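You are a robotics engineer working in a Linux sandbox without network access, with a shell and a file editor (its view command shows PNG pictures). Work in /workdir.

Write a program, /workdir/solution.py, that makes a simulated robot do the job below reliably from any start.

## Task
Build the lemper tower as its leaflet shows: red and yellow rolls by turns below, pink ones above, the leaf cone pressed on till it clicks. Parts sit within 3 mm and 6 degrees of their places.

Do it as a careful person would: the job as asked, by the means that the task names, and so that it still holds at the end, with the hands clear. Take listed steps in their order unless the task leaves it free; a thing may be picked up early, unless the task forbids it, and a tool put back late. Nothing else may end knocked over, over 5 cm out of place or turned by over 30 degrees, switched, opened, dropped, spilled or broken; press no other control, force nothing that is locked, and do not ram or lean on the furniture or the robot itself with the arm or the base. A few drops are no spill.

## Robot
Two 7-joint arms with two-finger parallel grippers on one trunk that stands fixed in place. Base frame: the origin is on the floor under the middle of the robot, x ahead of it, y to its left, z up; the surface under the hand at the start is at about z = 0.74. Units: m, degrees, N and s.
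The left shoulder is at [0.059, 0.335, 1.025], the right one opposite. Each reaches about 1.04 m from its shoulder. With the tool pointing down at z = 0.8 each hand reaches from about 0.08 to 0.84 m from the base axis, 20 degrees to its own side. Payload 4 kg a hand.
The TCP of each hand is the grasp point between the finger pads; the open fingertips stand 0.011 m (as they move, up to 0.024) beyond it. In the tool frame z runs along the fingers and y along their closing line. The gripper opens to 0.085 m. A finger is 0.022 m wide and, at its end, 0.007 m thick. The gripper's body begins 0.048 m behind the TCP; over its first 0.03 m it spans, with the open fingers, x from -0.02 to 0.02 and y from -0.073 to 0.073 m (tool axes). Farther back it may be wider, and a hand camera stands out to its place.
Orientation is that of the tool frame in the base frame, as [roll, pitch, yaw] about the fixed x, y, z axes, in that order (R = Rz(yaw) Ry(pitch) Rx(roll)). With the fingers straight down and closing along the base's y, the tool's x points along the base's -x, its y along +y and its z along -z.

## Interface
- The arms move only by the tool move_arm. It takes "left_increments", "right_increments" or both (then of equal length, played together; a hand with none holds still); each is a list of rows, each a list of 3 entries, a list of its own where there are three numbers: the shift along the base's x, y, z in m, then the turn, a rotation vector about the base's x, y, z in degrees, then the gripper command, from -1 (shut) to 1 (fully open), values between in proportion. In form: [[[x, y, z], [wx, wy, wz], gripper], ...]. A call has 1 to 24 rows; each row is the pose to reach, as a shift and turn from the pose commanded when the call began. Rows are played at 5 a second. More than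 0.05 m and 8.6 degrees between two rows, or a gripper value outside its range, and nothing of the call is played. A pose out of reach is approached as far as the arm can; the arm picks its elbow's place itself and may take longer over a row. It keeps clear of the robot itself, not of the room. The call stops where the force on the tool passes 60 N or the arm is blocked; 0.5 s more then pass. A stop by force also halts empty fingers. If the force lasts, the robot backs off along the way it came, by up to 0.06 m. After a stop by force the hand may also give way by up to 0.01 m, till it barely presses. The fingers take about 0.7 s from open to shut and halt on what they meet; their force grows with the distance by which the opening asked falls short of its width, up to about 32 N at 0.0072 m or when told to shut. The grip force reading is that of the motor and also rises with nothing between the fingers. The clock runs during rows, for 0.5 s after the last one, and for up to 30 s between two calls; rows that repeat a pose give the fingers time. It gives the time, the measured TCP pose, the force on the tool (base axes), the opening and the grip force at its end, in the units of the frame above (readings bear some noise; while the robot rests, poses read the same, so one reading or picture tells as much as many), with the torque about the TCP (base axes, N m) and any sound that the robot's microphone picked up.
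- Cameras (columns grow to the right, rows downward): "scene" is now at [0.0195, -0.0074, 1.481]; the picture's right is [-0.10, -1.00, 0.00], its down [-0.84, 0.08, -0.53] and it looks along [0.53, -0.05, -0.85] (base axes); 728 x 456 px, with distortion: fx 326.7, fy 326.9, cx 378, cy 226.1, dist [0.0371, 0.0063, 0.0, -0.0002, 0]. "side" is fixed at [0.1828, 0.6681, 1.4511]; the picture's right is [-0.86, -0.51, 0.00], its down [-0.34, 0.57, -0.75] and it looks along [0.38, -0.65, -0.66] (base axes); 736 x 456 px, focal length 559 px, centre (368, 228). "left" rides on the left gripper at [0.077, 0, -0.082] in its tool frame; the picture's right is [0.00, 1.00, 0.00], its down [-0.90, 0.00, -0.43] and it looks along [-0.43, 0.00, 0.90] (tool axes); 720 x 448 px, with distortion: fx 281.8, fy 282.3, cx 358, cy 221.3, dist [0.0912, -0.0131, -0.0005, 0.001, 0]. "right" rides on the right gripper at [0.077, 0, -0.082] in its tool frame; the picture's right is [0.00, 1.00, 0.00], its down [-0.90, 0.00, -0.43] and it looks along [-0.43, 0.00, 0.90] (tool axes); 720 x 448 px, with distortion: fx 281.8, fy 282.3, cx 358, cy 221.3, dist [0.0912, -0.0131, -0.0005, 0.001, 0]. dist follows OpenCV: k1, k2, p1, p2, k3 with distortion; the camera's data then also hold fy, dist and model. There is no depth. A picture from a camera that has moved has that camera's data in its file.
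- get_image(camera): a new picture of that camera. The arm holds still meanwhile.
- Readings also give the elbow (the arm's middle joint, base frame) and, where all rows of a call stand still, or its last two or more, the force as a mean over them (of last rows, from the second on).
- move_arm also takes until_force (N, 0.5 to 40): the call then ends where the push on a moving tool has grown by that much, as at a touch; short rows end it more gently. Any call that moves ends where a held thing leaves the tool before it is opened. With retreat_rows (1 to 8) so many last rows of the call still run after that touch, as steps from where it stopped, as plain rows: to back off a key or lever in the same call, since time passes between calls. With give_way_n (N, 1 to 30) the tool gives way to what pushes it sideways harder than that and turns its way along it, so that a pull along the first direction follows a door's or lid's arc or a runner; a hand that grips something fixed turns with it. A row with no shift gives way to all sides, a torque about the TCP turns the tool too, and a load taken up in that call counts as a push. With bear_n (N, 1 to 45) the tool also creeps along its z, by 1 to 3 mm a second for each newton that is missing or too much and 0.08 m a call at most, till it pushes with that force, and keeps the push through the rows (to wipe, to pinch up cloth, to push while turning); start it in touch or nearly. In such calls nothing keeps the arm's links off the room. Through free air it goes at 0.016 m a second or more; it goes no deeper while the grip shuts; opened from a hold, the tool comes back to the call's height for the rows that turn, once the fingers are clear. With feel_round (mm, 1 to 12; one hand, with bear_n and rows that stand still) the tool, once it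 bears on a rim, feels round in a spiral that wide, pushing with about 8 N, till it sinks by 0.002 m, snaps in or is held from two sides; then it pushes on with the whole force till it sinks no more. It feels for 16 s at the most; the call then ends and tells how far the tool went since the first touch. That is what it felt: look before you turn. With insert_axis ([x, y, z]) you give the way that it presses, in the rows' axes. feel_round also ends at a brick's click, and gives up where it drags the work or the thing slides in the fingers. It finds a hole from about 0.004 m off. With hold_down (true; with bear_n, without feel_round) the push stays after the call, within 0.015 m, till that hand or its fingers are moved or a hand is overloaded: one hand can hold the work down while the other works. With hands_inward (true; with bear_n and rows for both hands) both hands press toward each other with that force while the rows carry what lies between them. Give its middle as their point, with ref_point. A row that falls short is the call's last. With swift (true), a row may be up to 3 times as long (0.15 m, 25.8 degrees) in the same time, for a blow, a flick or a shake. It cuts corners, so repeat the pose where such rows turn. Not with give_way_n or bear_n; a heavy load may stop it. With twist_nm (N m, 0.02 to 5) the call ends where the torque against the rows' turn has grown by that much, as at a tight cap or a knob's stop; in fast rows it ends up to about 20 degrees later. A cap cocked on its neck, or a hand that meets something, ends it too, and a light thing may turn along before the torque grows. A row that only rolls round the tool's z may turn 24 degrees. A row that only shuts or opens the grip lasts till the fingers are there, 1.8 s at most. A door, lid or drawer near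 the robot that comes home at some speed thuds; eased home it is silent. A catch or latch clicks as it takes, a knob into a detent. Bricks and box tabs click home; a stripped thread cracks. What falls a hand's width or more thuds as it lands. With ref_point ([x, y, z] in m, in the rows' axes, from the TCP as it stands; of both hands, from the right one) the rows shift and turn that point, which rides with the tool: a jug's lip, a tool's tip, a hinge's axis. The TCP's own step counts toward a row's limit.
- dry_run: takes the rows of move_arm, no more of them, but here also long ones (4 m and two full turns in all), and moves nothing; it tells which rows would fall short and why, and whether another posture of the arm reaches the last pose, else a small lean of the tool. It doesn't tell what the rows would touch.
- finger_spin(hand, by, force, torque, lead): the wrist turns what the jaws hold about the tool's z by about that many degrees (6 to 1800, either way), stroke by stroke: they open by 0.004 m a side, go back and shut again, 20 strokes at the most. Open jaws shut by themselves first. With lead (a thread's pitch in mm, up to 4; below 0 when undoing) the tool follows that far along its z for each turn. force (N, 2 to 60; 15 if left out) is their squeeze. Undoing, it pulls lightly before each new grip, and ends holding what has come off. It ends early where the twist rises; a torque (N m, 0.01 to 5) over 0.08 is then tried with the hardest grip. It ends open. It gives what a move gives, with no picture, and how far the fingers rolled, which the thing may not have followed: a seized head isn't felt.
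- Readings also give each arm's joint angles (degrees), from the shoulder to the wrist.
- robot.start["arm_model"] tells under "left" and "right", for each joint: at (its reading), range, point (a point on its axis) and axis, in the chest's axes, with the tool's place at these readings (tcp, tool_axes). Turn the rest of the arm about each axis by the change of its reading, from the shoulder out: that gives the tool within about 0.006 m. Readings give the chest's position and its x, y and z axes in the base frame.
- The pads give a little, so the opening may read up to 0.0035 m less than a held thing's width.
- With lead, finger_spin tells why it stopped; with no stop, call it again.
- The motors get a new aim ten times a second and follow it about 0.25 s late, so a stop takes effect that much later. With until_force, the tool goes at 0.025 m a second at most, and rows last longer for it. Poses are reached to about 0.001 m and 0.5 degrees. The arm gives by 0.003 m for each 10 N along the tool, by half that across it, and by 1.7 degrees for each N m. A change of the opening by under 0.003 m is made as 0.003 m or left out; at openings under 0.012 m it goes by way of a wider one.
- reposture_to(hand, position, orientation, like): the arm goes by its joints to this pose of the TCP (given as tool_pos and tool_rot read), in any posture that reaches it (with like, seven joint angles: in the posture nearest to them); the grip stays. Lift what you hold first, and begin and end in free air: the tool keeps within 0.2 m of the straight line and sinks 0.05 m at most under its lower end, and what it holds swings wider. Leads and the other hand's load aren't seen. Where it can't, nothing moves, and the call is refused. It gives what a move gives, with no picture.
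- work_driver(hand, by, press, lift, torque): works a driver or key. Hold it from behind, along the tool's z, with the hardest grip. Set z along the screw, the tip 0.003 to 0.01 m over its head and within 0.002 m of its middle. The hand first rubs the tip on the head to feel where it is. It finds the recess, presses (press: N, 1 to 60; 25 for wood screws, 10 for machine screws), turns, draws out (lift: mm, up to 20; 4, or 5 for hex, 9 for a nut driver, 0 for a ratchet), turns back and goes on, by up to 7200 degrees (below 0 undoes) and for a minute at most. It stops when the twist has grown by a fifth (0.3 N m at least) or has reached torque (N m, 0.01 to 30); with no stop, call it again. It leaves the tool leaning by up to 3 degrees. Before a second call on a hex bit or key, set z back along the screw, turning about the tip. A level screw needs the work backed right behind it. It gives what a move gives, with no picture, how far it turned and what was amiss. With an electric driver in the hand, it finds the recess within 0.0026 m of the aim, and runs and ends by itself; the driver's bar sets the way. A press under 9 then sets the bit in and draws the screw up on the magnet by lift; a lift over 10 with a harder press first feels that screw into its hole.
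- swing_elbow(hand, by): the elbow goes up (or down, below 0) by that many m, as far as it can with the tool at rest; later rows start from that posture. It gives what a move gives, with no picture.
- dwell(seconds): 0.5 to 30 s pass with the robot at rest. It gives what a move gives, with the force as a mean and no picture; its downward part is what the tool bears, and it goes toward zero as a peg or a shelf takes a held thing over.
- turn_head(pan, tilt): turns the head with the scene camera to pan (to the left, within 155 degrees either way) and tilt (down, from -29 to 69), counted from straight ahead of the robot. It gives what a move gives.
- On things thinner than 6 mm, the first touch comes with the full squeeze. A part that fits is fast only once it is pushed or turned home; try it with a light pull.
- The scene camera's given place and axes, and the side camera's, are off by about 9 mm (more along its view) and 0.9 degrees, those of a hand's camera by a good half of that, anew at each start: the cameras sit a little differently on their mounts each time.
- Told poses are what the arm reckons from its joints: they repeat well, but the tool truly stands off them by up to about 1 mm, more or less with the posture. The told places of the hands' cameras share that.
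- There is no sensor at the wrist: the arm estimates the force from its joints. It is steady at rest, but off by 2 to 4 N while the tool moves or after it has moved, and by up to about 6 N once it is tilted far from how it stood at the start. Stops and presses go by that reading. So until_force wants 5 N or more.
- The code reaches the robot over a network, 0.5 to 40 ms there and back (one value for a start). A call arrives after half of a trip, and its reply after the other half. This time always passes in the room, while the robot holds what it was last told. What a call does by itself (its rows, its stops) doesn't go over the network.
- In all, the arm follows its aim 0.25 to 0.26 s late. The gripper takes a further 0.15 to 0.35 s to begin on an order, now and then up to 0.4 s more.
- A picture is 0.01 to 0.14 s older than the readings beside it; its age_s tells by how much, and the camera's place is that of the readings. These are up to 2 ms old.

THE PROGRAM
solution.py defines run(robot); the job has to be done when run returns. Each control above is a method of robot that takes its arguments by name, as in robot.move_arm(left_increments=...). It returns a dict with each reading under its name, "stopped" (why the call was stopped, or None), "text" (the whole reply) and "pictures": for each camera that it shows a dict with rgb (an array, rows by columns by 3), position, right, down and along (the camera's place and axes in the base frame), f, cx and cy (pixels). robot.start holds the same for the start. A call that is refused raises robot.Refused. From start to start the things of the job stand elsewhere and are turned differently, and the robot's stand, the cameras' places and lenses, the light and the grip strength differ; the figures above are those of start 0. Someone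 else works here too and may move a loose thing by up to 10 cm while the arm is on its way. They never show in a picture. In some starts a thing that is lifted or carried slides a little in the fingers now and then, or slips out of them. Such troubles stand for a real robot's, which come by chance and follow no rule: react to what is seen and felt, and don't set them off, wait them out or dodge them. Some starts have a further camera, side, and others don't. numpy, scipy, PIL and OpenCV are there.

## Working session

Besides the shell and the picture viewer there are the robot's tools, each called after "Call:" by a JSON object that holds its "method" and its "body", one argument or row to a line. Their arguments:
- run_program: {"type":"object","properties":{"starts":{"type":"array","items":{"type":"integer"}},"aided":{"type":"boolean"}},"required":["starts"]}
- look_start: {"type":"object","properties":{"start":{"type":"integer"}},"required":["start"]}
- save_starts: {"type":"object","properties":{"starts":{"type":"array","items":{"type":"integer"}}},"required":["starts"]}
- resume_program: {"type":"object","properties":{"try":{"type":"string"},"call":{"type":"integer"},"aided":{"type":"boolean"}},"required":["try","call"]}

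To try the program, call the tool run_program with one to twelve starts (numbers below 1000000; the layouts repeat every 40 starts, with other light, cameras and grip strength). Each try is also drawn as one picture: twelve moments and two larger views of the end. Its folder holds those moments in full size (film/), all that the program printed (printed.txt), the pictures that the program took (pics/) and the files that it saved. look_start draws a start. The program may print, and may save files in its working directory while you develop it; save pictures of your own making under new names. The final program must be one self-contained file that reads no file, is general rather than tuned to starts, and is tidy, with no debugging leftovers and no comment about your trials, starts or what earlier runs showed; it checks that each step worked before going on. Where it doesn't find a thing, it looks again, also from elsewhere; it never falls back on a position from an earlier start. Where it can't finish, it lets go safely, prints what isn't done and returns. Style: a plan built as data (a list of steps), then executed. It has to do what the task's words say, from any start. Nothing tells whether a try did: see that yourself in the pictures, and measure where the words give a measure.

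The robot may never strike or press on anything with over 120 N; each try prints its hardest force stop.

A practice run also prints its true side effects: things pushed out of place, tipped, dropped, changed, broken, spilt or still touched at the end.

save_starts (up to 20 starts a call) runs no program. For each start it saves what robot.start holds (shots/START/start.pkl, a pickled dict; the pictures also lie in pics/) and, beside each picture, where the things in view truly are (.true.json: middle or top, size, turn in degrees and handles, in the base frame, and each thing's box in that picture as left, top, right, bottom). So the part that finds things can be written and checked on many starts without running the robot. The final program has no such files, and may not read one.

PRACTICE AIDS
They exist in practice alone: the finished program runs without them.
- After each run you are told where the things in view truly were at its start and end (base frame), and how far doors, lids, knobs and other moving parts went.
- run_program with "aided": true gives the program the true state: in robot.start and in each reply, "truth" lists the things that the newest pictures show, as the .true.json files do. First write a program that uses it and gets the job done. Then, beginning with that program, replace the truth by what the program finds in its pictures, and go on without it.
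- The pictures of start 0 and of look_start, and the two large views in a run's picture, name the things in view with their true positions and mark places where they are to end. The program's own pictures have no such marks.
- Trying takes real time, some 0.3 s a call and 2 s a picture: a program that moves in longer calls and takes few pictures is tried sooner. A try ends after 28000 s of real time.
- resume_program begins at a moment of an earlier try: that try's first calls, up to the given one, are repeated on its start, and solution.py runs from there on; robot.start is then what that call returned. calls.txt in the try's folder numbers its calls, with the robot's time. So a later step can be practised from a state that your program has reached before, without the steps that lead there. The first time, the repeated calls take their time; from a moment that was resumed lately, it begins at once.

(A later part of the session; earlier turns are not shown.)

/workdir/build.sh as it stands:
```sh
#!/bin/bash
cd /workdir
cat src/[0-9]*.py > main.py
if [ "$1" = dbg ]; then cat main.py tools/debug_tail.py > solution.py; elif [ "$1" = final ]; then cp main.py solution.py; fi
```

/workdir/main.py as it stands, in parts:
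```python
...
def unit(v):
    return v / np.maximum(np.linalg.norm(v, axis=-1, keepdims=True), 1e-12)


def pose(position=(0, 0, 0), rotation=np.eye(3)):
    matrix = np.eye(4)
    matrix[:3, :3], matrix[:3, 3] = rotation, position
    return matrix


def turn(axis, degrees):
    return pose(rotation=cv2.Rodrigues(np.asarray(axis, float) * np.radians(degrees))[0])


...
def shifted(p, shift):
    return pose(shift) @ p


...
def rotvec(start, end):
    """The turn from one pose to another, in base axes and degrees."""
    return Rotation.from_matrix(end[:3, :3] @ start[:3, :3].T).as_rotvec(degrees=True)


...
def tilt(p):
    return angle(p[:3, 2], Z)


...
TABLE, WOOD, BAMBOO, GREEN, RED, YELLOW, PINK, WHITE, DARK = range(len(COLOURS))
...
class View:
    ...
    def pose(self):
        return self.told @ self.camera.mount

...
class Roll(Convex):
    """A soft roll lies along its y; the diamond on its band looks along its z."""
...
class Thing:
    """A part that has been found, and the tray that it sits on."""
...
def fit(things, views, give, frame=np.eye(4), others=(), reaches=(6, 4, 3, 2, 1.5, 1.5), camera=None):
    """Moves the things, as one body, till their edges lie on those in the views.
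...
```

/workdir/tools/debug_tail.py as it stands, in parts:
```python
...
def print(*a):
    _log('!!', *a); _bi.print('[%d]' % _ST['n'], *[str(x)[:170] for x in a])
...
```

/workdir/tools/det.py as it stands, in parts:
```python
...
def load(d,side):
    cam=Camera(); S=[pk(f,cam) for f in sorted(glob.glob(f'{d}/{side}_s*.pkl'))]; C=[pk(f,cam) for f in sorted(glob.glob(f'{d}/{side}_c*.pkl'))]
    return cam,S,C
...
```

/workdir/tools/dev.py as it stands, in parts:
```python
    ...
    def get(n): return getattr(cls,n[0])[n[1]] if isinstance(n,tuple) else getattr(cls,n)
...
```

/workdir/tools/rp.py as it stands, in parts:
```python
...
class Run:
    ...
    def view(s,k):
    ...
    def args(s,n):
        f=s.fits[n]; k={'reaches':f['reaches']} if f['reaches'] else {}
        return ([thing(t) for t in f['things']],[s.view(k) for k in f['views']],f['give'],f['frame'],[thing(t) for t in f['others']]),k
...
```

View /workdir/view/a.png

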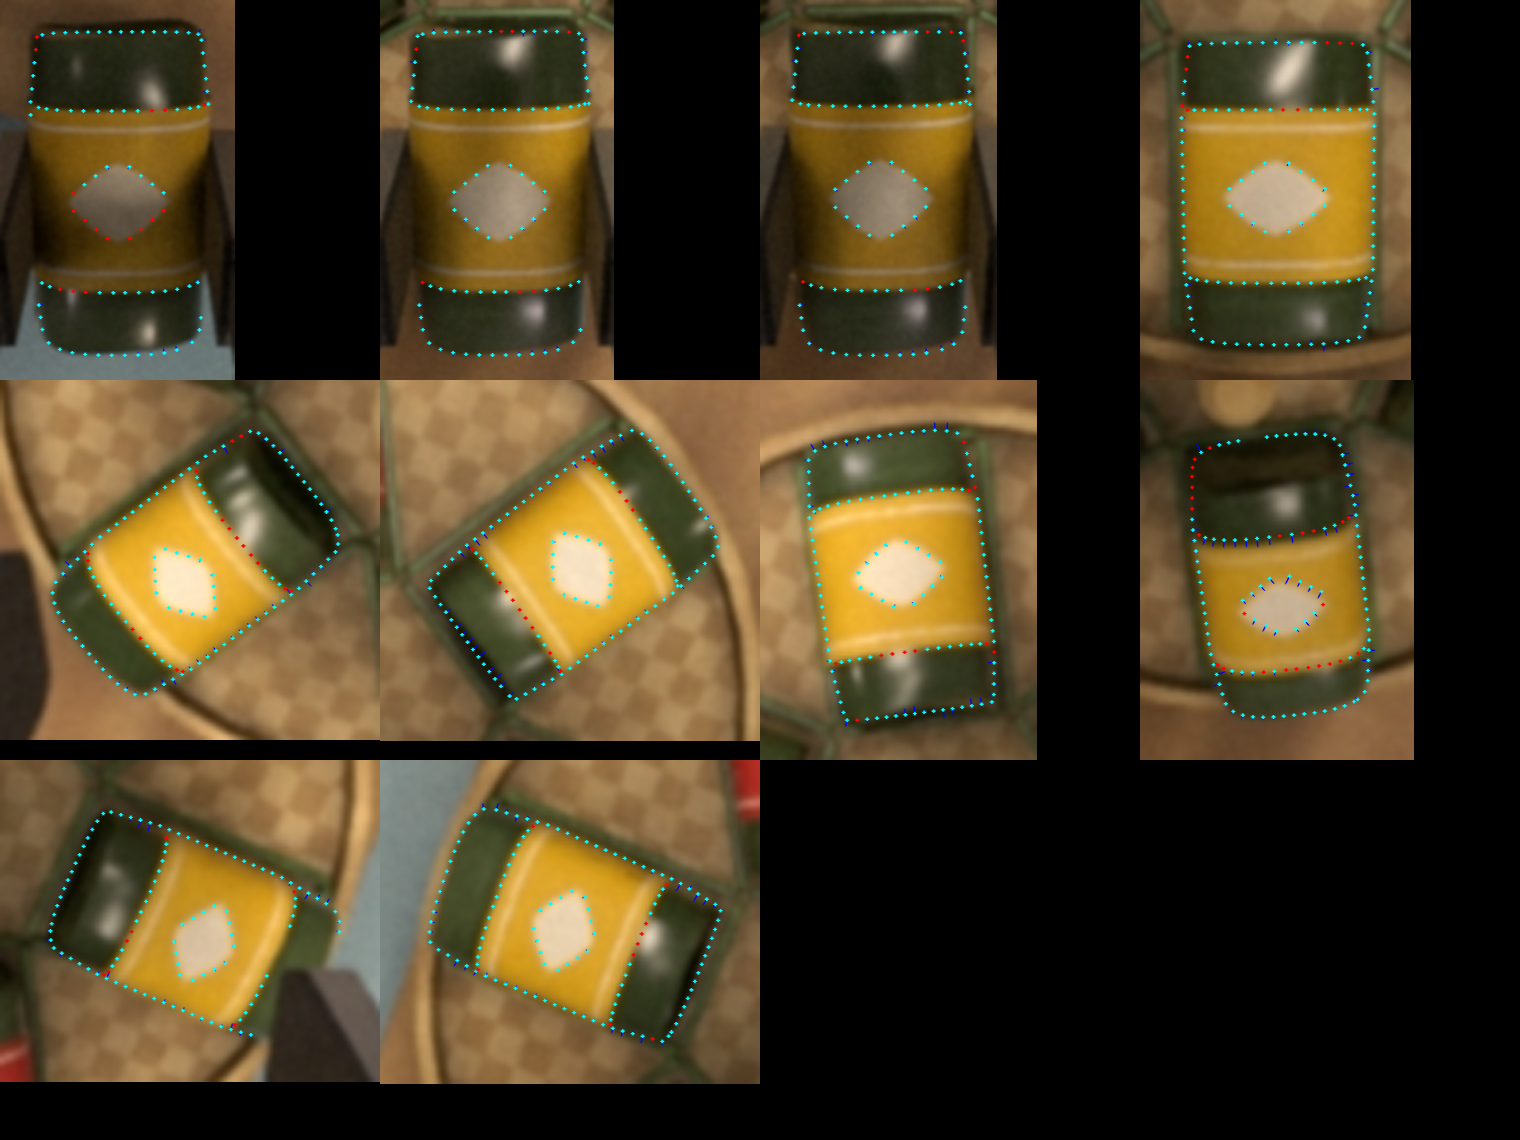

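```bash
cd /workdir && ./build.sh && cat > tools/t1.py <<'E'
import sys; sys.path[:0]=['/workdir/tools']
from rp import *
R=Run('014_start22')
for n in (92,93,94,95,96,97):
    (th,vs,give,fr,ot),k=R.args(n)
    g=th[0].pose; sh=th[0].shape
    out=[]
    for gv,rc in (((0.002,0.002,0.001,2,2,3),(6,4,3,2,1.5,1.5)),((0.004,0.004,0.004,8,8,5),(6,4,3,2,1.5,1.5)),((0.004,0.004,0.004,8,8,5),(8,6,6,4,4,3,2,1.5))):
        p,s=fit(th,vs,gv,fr,ot,reaches=rc); out.append('z%.1f t%.1f s%.2f'%(p[2,3]*1000,tilt(p),s))
    for ax,d in ((X,7),(X,-7),(Y,10),(Y,-10)):
        p,s=fit([Thing(sh,shifted(g,.0035*Z)@turn(ax,d))],vs,(0.003,0.003,0.002,3,3,4),fr,ot); out.append('| z%.1f t%.1f s%.2f'%(p[2,3]*1000,tilt(p),s))
    print(n,*out)
E
python3 tools/t1.py
```

```text
92 z778.7 t0.6 s0.76 z779.0 t0.7 s0.76 z778.9 t0.7 s0.76 | z780.3 t1.8 s0.70 | z780.3 t2.1 s0.73 | z780.6 t8.7 s0.67 | z780.6 t7.6 s0.67
93 z778.6 t0.7 s0.78 z779.4 t1.0 s0.78 z779.4 t1.0 s0.78 | z780.9 t2.2 s0.74 | z780.8 t2.3 s0.75 | z780.7 t7.3 s0.71 | z781.3 t8.3 s0.66
94 z778.3 t0.5 s0.76 z778.0 t0.8 s0.75 z778.0 t0.9 s0.76 | z780.6 t3.4 s0.68 | z779.0 t2.4 s0.72 | z779.7 t7.1 s0.68 | z779.9 t9.4 s0.63
95 z778.3 t0.4 s0.72 z776.9 t2.2 s0.72 z777.0 t2.0 s0.74 | z780.4 t3.1 s0.69 | z779.4 t4.3 s0.65 | z779.9 t8.0 s0.68 | z780.5 t8.4 s0.61
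96 z778.7 t2.3 s0.63 z781.5 t6.5 s0.74 z781.7 t6.6 s0.73 | z780.8 t0.6 s0.61 | z782.3 t7.7 s0.72 | z781.8 t9.1 s0.60 | z781.3 t8.7 s0.61
97 z778.3 t0.8 s0.80 z777.6 t0.6 s0.81 z777.6 t0.7 s0.81 | z780.3 t2.8 s0.69 | z780.6 t2.5 s0.73 | z779.9 t6.6 s0.70 | z780.4 t9.5 s0.66
```

```bash
cd /workdir && cat > tools/held.py <<'E'
import sys; sys.path[:0]=['/workdir/tools']
from rp import *
def dataset(names):
    D=[]
    for name in names:
        R=Run(name); k=0; last=None
        for i,(n,kw,rep) in enumerate(R.rec):
            if n!='get_image': last=rep; continue
            side,tool,op=R.meta[k]; k+=1
            if not(.029<op<.036 or .048<op<.054) or last[side+'_grip_force']<1.5: continue
            T=rep.get('truth'); T=T['things'] if isinstance(T,dict) else T
            ts=[t for t in T or [] if 'roll' in t['name'] and np.linalg.norm(np.array(t['centre'])-tool[:3,3])<.03]
            if ts and ts[0]['tilt']<=1:
                t=ts[0]; col={'red':RED,'yel':YELLOW,'pin':PINK}[t['name'][:3]]
                D.append((name,k,R.view(k-1),col,pose(t['centre'])@turn(Z,t['yaw']),op))
    return D
if __name__=='__main__':
    D=dataset(sys.argv[1:]); pickle.dump(D,open('/workdir/view/held.pkl','wb')); print(len(D))
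E
python3 tools/held.py 014_start22 014_start29 014_start3 014_start4; cat > tools/t2.py <<'E'
import sys; sys.path[:0]=['/workdir/tools']
from rp import *
D=[d for d in pickle.load(open('/workdir/view/held.pkl','rb')) if d[5]<.04][::2]
def ev(sx,sy,sz,give=(0.005,0.001,0.004,0.7,8,1.5),verbose=False):
    E=[];S=[]
    for name,k,v,col,P,op in D:
        sh=Roll(col,np.array([op/.038*sx,sy,sz]))
        p,s=fit([Thing(sh,P)],[v],give,v.tool,reaches=(10,7,5,3,2,1.5))
        ax=np.c_[unit(v.tool[:3,0]*(1,1,0)),v.tool[:3,1],Z]
        E.append(np.r_[(p[:3,3]-P[:3,3])@ax*1000,rotvec(P,p)@ax]); S.append(s)
        if verbose: print(name,k,'lean %.0f'%(180-tilt(v.tool)),E[-1].round(1),round(s,2))
    E=np.array(E); print((sx,sy,sz),'share %.3f'%np.mean(S),'mean',E.mean(0)[[0,2,4]].round(2),'sd',E.std(0)[[0,2,4]].round(2))
if __name__=='__main__':
    print(len(D))
    for a in ((1,1,1),(.97,1,1),(.94,1,1),(1,1.03,1),(1,1,1.05),(.97,1.03,1.03),(1,1.03,1.03),(1,1.06,1.06),(.97,1,1.06)): ev(*a)
E
python3 tools/t2.py
```

```text
104
48
(1, 1, 1) share 0.621 mean [-0.89 -2.23  0.07] sd [0.68 0.65 0.58]
(0.97, 1, 1) share 0.581 mean [-0.4  -1.69  0.26] sd [0.67 0.75 0.64]
(0.94, 1, 1) share 0.509 mean [-0.18 -1.36  0.25] sd [0.72 0.94 0.6 ]
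(1, 1.03, 1) share 0.606 mean [-2.  -3.5  0.6] sd [0.65 0.94 0.56]
(1, 1, 1.05) share 0.597 mean [-1.29 -3.26 -0.4 ] sd [0.7  0.72 0.57]
(0.97, 1.03, 1.03) share 0.499 mean [-1.75 -3.32  0.2 ] sd [0.75 1.3  0.93]
(1, 1.03, 1.03) share 0.572 mean [-2.21 -4.02  0.22] sd [0.73 1.11 0.72]
(1, 1.06, 1.06) share 0.476 mean [-3.1  -4.64 -0.34] sd [1.08 1.99 1.74]
(0.97, 1, 1.06) share 0.523 mean [-0.91 -2.76 -0.62] sd [0.81 1.17 0.95]
```

```bash
cd /workdir && wc -l src/* && cat build.sh
```

```text
  145 src/10_head.py
  132 src/20_view.py
  294 src/30_shapes.py
  104 src/40_fit.py
  181 src/45_find.py
   96 src/47_terrain.py
  243 src/50_arm.py
  192 src/60_plan.py
  184 src/70_place.py
  329 src/80_build.py
 1900 total
#!/bin/bash
cd /workdir
cat src/[0-9]*.py > main.py
if [ "$1" = dbg ]; then cat main.py tools/debug_tail.py > solution.py; elif [ "$1" = final ]; then cp main.py solution.py; fi
```

```bash
cd /workdir && cat src/80_build.py
```

```text
# ---------------------------------------------------------------------------------- building

Step = namedtuple("Step", "part tray place rise")
Load = namedtuple("Load", "thing move origin inside")
SOFT_GRIP, LIFT, ENTRY, MOST_SLIDE = 0.81, 0.03, 0.012, 0.008
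MOST_OFFSET, MOST_TURN = 0.0028, 5.0
MOST_TROUBLES, MOST_MOVES = 6, 90


def make_plan():
    """The leaflet's steps. place is the part's pose on its tray, rise how far above that it starts down."""
    base, tier = Base(), Tier()
    pole, deck, sleeve = base.post[1], base.floor + Spacer.length, tier.post[1]
    return [*(Step("red roll", "base", base.seat(k), LIFT) for k in (1, 3, 5)),
            *(Step("yellow roll", "base", base.seat(k), LIFT) for k in (0, 2, 4)),
            Step("spacer", "base", pose((base.floor + Spacer.length / 2) * Z), pole - base.floor + ENTRY),
            Step("upper tier", "base", pose(deck * Z), pole - deck + ENTRY),
            *(Step("pink roll", "upper tier", tier.seat(k), LIFT) for k in (0, 1, 2)),
            Step("cone", "upper tier", pose(sleeve * Z), pole - deck - sleeve + ENTRY)]


def misfit(shape, place, goal):
    """How far a thing is from its goal, as a share of what is allowed."""
    if shape.round:
        askew = min(angle(place[:3, 2], (goal @ twin)[:3, 2]) for twin in shape.twins[:2])
    else:
        askew = min(swing(place, goal @ twin) for twin in shape.twins)
    offset = np.linalg.norm((place[:3, 3] - goal[:3, 3]) * (1, 1, 0.7))
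    return max(offset / MOST_OFFSET, askew / MOST_TURN)


def has_clicked(arm):
    return "snap" in arm.heard or "click" in arm.heard


class Builder(Workplace):
    """Carries out the steps of the plan."""

    def __init__(self, robot, plan):
        super().__init__(robot)
        self.plan, self.failed, self.load = plan, [], None
        self.clicked, self.inspected, self.trusted = False, True, True

    def tray(self, step):
        return next(iter(self.named(step.tray)), None)

    def goal(self, step):
        return self.tray(step).pose @ step.place

    def seated(self, thing, step):
        """Whether the thing is the step's part in its place; for the cone, the click is the proof."""
        if thing.shape.name != step.part or self.tray(step) is None:
            return False
        return misfit(thing.shape, thing.pose, self.goal(step)) < (4 * self.clicked if step.part == "cone" else 1)

    def done(self, step):
        return any(self.seated(thing, step) for thing in self.things)

    def settle(self):
        """Notes which things sit in their places; the others are loose."""
        def worth(place):
            return place[0, 0] / 2 + sum(
                thing.shape.name == step.part and misfit(thing.shape, thing.pose, place @ step.place) < 1
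                for step, thing in product(self.plan, self.things) if step.tray == "base")

        for base in self.named("base"):
            if not self.riders(base):
                base.pose = max((level(base.pose) @ twin for twin in base.shape.twins), key=worth)
        for thing in self.things:
            thing.on = next((self.tray(step) for step in self.plan if self.seated(thing, step)), None)

    def loose(self, name):
        return [thing for thing in self.named(name) if thing.on is None]

    def on_pole(self, name):
        """The poses that the part may have if it has fallen onto the pole."""
        shape = self.shapes[name]
        return [self.goal(step) @ turn(Z, yaw) for step in self.plan if step.part == name and self.tray(step)
                for yaw in ([] if shape.soft else [0] if shape.round else range(0, 120, 8))]

    def choose(self, things, step):
        """The best first move for one of the things toward the step's goal, or toward a free spot."""
        for patient in (False, True):
            choices = []
            for thing in things:
                planner = Planner(self.arms, self.terrain, thing, self.without(thing))
                for move in planner.moves(self.goal(step) if step else None, patient):
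                    tried = any(arm is move.arm and distance(tool, move.pick.tool) < 0.003
                                and swing(tool, move.pick.tool) < 5 for arm, tool in self.failed)
                    if not tried and planner.works(move, step.rise if move.final else LIFT):
                        choices.append((thing, move))
                        break
            if choices:
                return min(choices, key=lambda choice: choice[1].cost)
        return None

    def next_move(self, step):
        """A thing and its move: the step's part, or something that is in that part's way."""
        shape, parts = self.shapes[step.part], self.loose(step.part)
        movable = [thing for thing in self.without(*self.named("base")) if thing.on is None]
        strays = [thing for thing in movable if Obstacles(None, [thing]).gap(self.goal(step), load_body(shape)) < 0.001]
        neighbours = [thing for thing in movable
                      if any(0 < np.linalg.norm(thing.middle - p.middle) < 0.07 + thing.shape.size for p in parts)]
        return (self.choose([thing for thing in strays if thing in parts] if strays else parts, step)
                or self.choose(strays or neighbours, None))

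    def advance(self, step):
        """Does the next thing that brings the step nearer to being done."""
        wanted = [thing.shape.name for thing in self.lost]
        wanted += [step.tray] * (self.tray(step) is None) + [step.part] * (not self.loose(step.part))
        if wanted:
            return self.seek(self.shapes[wanted[0]], self.on_pole(wanted[0]))
        choice = self.next_move(step)
        if choice is None:
            self.failed = []
            for thing in self.loose(step.part):
                self.forget(thing)
            raise Trouble(f"there is no way to bring the {step.part} to its place")
        thing, move = choice
        if move.final and isinstance(thing.shape, Tray) and not (self.inspected and move.arm is self.arms[0]):
            return self.inspect([move.arm])
        if self.pick(thing, move):
            self.deliver(step if move.final else None)

    def pick(self, thing, move):
        """Takes the thing; false if a last look shows that the move has to be planned anew."""
        arm, grip, shape, planned = move.arm, move.grip, thing.shape, thing.pose
        self.use(arm)
        self.failed.append((arm, move.pick.tool))
        views, known = [], list(self.things)
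        if obliqueness(move.pick.tool) > 40:
            views = self.tour(arm, sorted(self.viewpoints(arm, thing.middle, 0.2),
                                          key=lambda tool: swing(tool, move.pick.tool))[:1])
        arm.grip = grip.opening
        self.travel(arm, backed(move.pick.tool, STANDOFF))
        views.append(arm.look())
        place, merit = recognise(shape, planned, views, self.without(thing), (0.006, 0.006, 0.002, 3, 3, 10))
        if merit < shape.sure:
            self.forget(thing)
            return False
        thing.pose = self.terrain.rested(shape, place)
        self.review(views)
        self.settle()
        target = thing.pose @ inverse(planned) @ move.pick.tool
        gap = Obstacles(self.terrain, self.without(thing)).gap(target, hand_body(grip.width, grip.opening))
        if thing.on or known != self.things:
            self.failed.pop()
            return False
        if gap < LEAST_GAP / 2 or distance(target, move.pick.tool) > 0.008 or swing(target, move.pick.tool) > 12:
            return False
        arm.go([backed(target, 0.035)])
        if not arm.feel(target, 5):
            raise Trouble(f"the fingers met something on their way to the {shape.name}")
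        self.load = Load(thing, move, arm.aim, inverse(grip.tool))
        arm.set_grip(grip.width * SOFT_GRIP if shape.soft else 0.0)
        if not arm.holds(grip.width):
            raise Trouble(f"the fingers did not get hold of the {shape.name}")
        return True

    def watch(self, step=None):
        """Sees how the load sits in the fingers, and where the step's tray stands; returns how far it has slid."""
        arm, (thing, move, _, before) = self.arms[0], self.load
        if not arm.holds(move.grip.width):
            raise Trouble(f"the {thing.shape.name} has slipped out of the fingers")
        view = arm.look()
        inside = in_hand(thing.shape, before, view)
        if inside is None:
            raise Trouble(f"the {thing.shape.name} is not seen in the hand")
        self.load, thing.pose = self.load._replace(inside=inside), arm.tool @ inside
        if step and not isinstance(thing.shape, Tray) and not self.follow_tray(self.tray(step), [view]):
            self.inspected = self.trusted = False
            raise Trouble(f"the {step.tray} is not where it was")
        return distance(before, inside)

    def way_to(self, end, rise):
        """The loaded hand's waypoints to rise above a pose of the tool, or None."""
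        arm, (thing, move, _, inside) = self.arms[0], self.load
        planner = Planner([arm], self.terrain, thing, self.without(thing))
        route = planner.carry(arm, arm.joints, arm.aim, end, move.grip, inside, rise, MOST_STRAIN + 4)
        return route and route.waypoints

    def line_up(self, step):
        """Brings the load above its place, on the step's tray or on a free spot; returns the tool's goal."""
        arm, (thing, move, _, _) = self.arms[0], self.load
        rise = step.rise if step else LIFT
        put = inverse(self.tray(step).pose) @ move.put.place if step else move.put.place

        def target():
            return (self.tray(step).pose @ put if step else put) @ inverse(self.load.inside)

        for _ in range(4):
            waypoints = self.way_to(target(), rise)
            if not waypoints:
                raise Trouble(f"there is no way to carry the {thing.shape.name} as it is held")
            for leg in (waypoints[:-1], waypoints[-1:]):
                arm.go(leg, step=0.03)
                self.watch(step)
                entry = shifted(target(), rise * Z)
                if distance(entry, waypoints[-1]) > 0.005 or swing(entry, waypoints[-1]) > 6:
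                    break
            else:
                arm.go([entry])
                return target()
        raise Trouble(f"the {thing.shape.name} does not stay still in the fingers")

    def deliver(self, step):
        """Takes the load to the step's place, or without a step to its move's free spot."""
        arm, thing = self.arms[0], self.load.thing
        arm.go([shifted(arm.aim, LIFT * Z)], step=0.015)
        if self.watch() > MOST_SLIDE:
            raise Trouble(f"the {thing.shape.name} has slid in the fingers")
        target = self.line_up(step)
        if step and not thing.shape.soft:
            self.thread(arm, target, step)
        elif not arm.feel(shifted(target, (0.0005 if step else -0.002) * Z), 5) and distance(arm.tool, target) > 0.007:
            raise Trouble(f"the {thing.shape.name} met something on its way down")
        self.release()
        self.inspected, self.failed = False, []
        self.check(thing, step)

    def thread(self, arm, target, step):
        """Slides the held part down the pole till it sits; the cone is pressed on till it clicks."""
        def above():
            return arm.tool[2, 3] - target[2, 3]

        arm.heard = ""
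        for _ in range(3):
            arm.feel(shifted(arm.aim, (target[2, 3] - arm.aim[2, 3] - 0.003) * Z), 8)
            if above() < step.rise - ENTRY - 0.006:
                break
            arm.press(8, 4, feel_round=5)
        if above() > step.rise - ENTRY - 0.006:
            raise Trouble(f"the {step.part} does not find the pole")
        if step.part == "cone":
            for force in (10, 14, 18, 22, 26, 30):
                if not has_clicked(arm) and above() > -0.005:
                    arm.press(force, 6)
            self.clicked = has_clicked(arm)
        elif above() > 0.004:
            raise Trouble(f"the {step.part} does not go down the pole")

    def release(self):
        """Lets the load go and draws the fingers back."""
        arm, (thing, move, _, inside) = self.arms[0], self.load
        thing.pose, self.load = arm.tool @ inside, None
        arm.set_grip(move.grip.opening)
        arm.move([backed(arm.aim, STANDOFF)], step=0.025)

    def check(self, thing, step):
        """Measures where a thing that was let go has come to rest."""
        shape = thing.shape
        if step and step.part == "cone":
            if not self.clicked:
                raise Trouble("the cone has not clicked")
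            return
        for second_look in (False, True):
            views = self.examine(thing.middle, 0.2, 2) if second_look else [self.arms[0].look()]
            if step and not isinstance(shape, Tray):
                self.follow_tray(self.tray(step), views)
            place, merit = recognise(shape, thing.pose, views, self.without(thing), (0.004, 0.004, 0.002, 4, 4, 6))
            if step and abs(place[2, 3] - self.goal(step)[2, 3]) < 0.004:
                place[2, 3] = self.goal(step)[2, 3]
            if merit > shape.sure and (not step or misfit(shape, place, self.goal(step)) < 0.8):
                break
        thing.pose = self.terrain.rested(shape, place)
        if merit < shape.sure:
            self.forget(thing)
        if merit < shape.sure or step and not self.seated(thing, step):
            raise Trouble(f"the {shape.name} does not lie where it was put")

    def inspect(self, arms=None):
        """Measures the top tray of the tower, and the rolls on it, afresh."""
        tray = next((tier for tier in self.named("upper tier") if tier.on), self.named("base")[0])
        views = self.examine(tray.pose[:3, 3] + 0.03 * Z, 0.27, 2, arms)
        self.trusted = True
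        if not self.follow_tray(tray, views):
            self.forget(tray)
            raise Trouble(f"the {tray.shape.name} is not where it was")
        for roll in [thing for thing in self.things if thing.on is tray and thing.shape.soft]:
            roll.pose, merit = refine(roll.shape, roll.pose, views, self.without(roll), (0.002, 0.002, 0.001, 2, 2, 3))
            if merit < LIKELY:
                self.forget(roll)
        self.review(views)
        self.inspected = True

    def put_back(self):
        """Lowers the load onto the place that it was taken from."""
        arm, origin = self.arms[0], self.load.origin
        if np.linalg.norm(arm.aim[:2, 3] - origin[:2, 3]) > 0.005 or swing(arm.aim, origin) > 5:
            arm.move(self.way_to(origin, LIFT) or [raised(arm.aim, 1.0), raised(origin, 1.0)], step=0.03)
        if arm.squeeze > 1:
            arm.feel(shifted(arm.aim, (origin[2, 3] - arm.aim[2, 3]) * Z), 5)

    def recover(self):
        """After trouble, leaves the hand empty and clear; what it held is then looked for anew."""
        arm = self.arms[0]
        if self.load:
            thing = self.load.thing
            if arm.squeeze > 1 and arm.opening > 0.01:
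                self.put_back()
            self.release()
            self.forget(thing)
        elif arm.aim[2, 3] < 0.95:
            arm.move([backed(arm.aim, 0.04)], step=0.025)

    def build(self):
        troubles, step = 0, None
        for _ in range(MOST_MOVES):
            self.settle()
            previous, step = step, next((step for step in self.plan if not self.done(step)), None)
            troubles *= step is previous
            if troubles >= MOST_TROUBLES or step is None and self.inspected:
                break
            try:
                self.advance(step) if step and self.trusted else self.inspect()
            except (Trouble, self.arms[0].robot.Refused) as trouble:
                print(f"Trouble: {trouble}.")
                troubles += 1
                self.recover()
        try:
            self.park(self.arms[0])
        except Trouble as trouble:
            print(f"Trouble: {trouble}.")
        undone = [f"{step.part} on the {step.tray}" for step in self.plan if not self.done(step)]
        print(f"Not done: {', '.join(undone)}." if undone else "The tower is built.")


def run(robot):
    Builder(robot, make_plan()).build()
```

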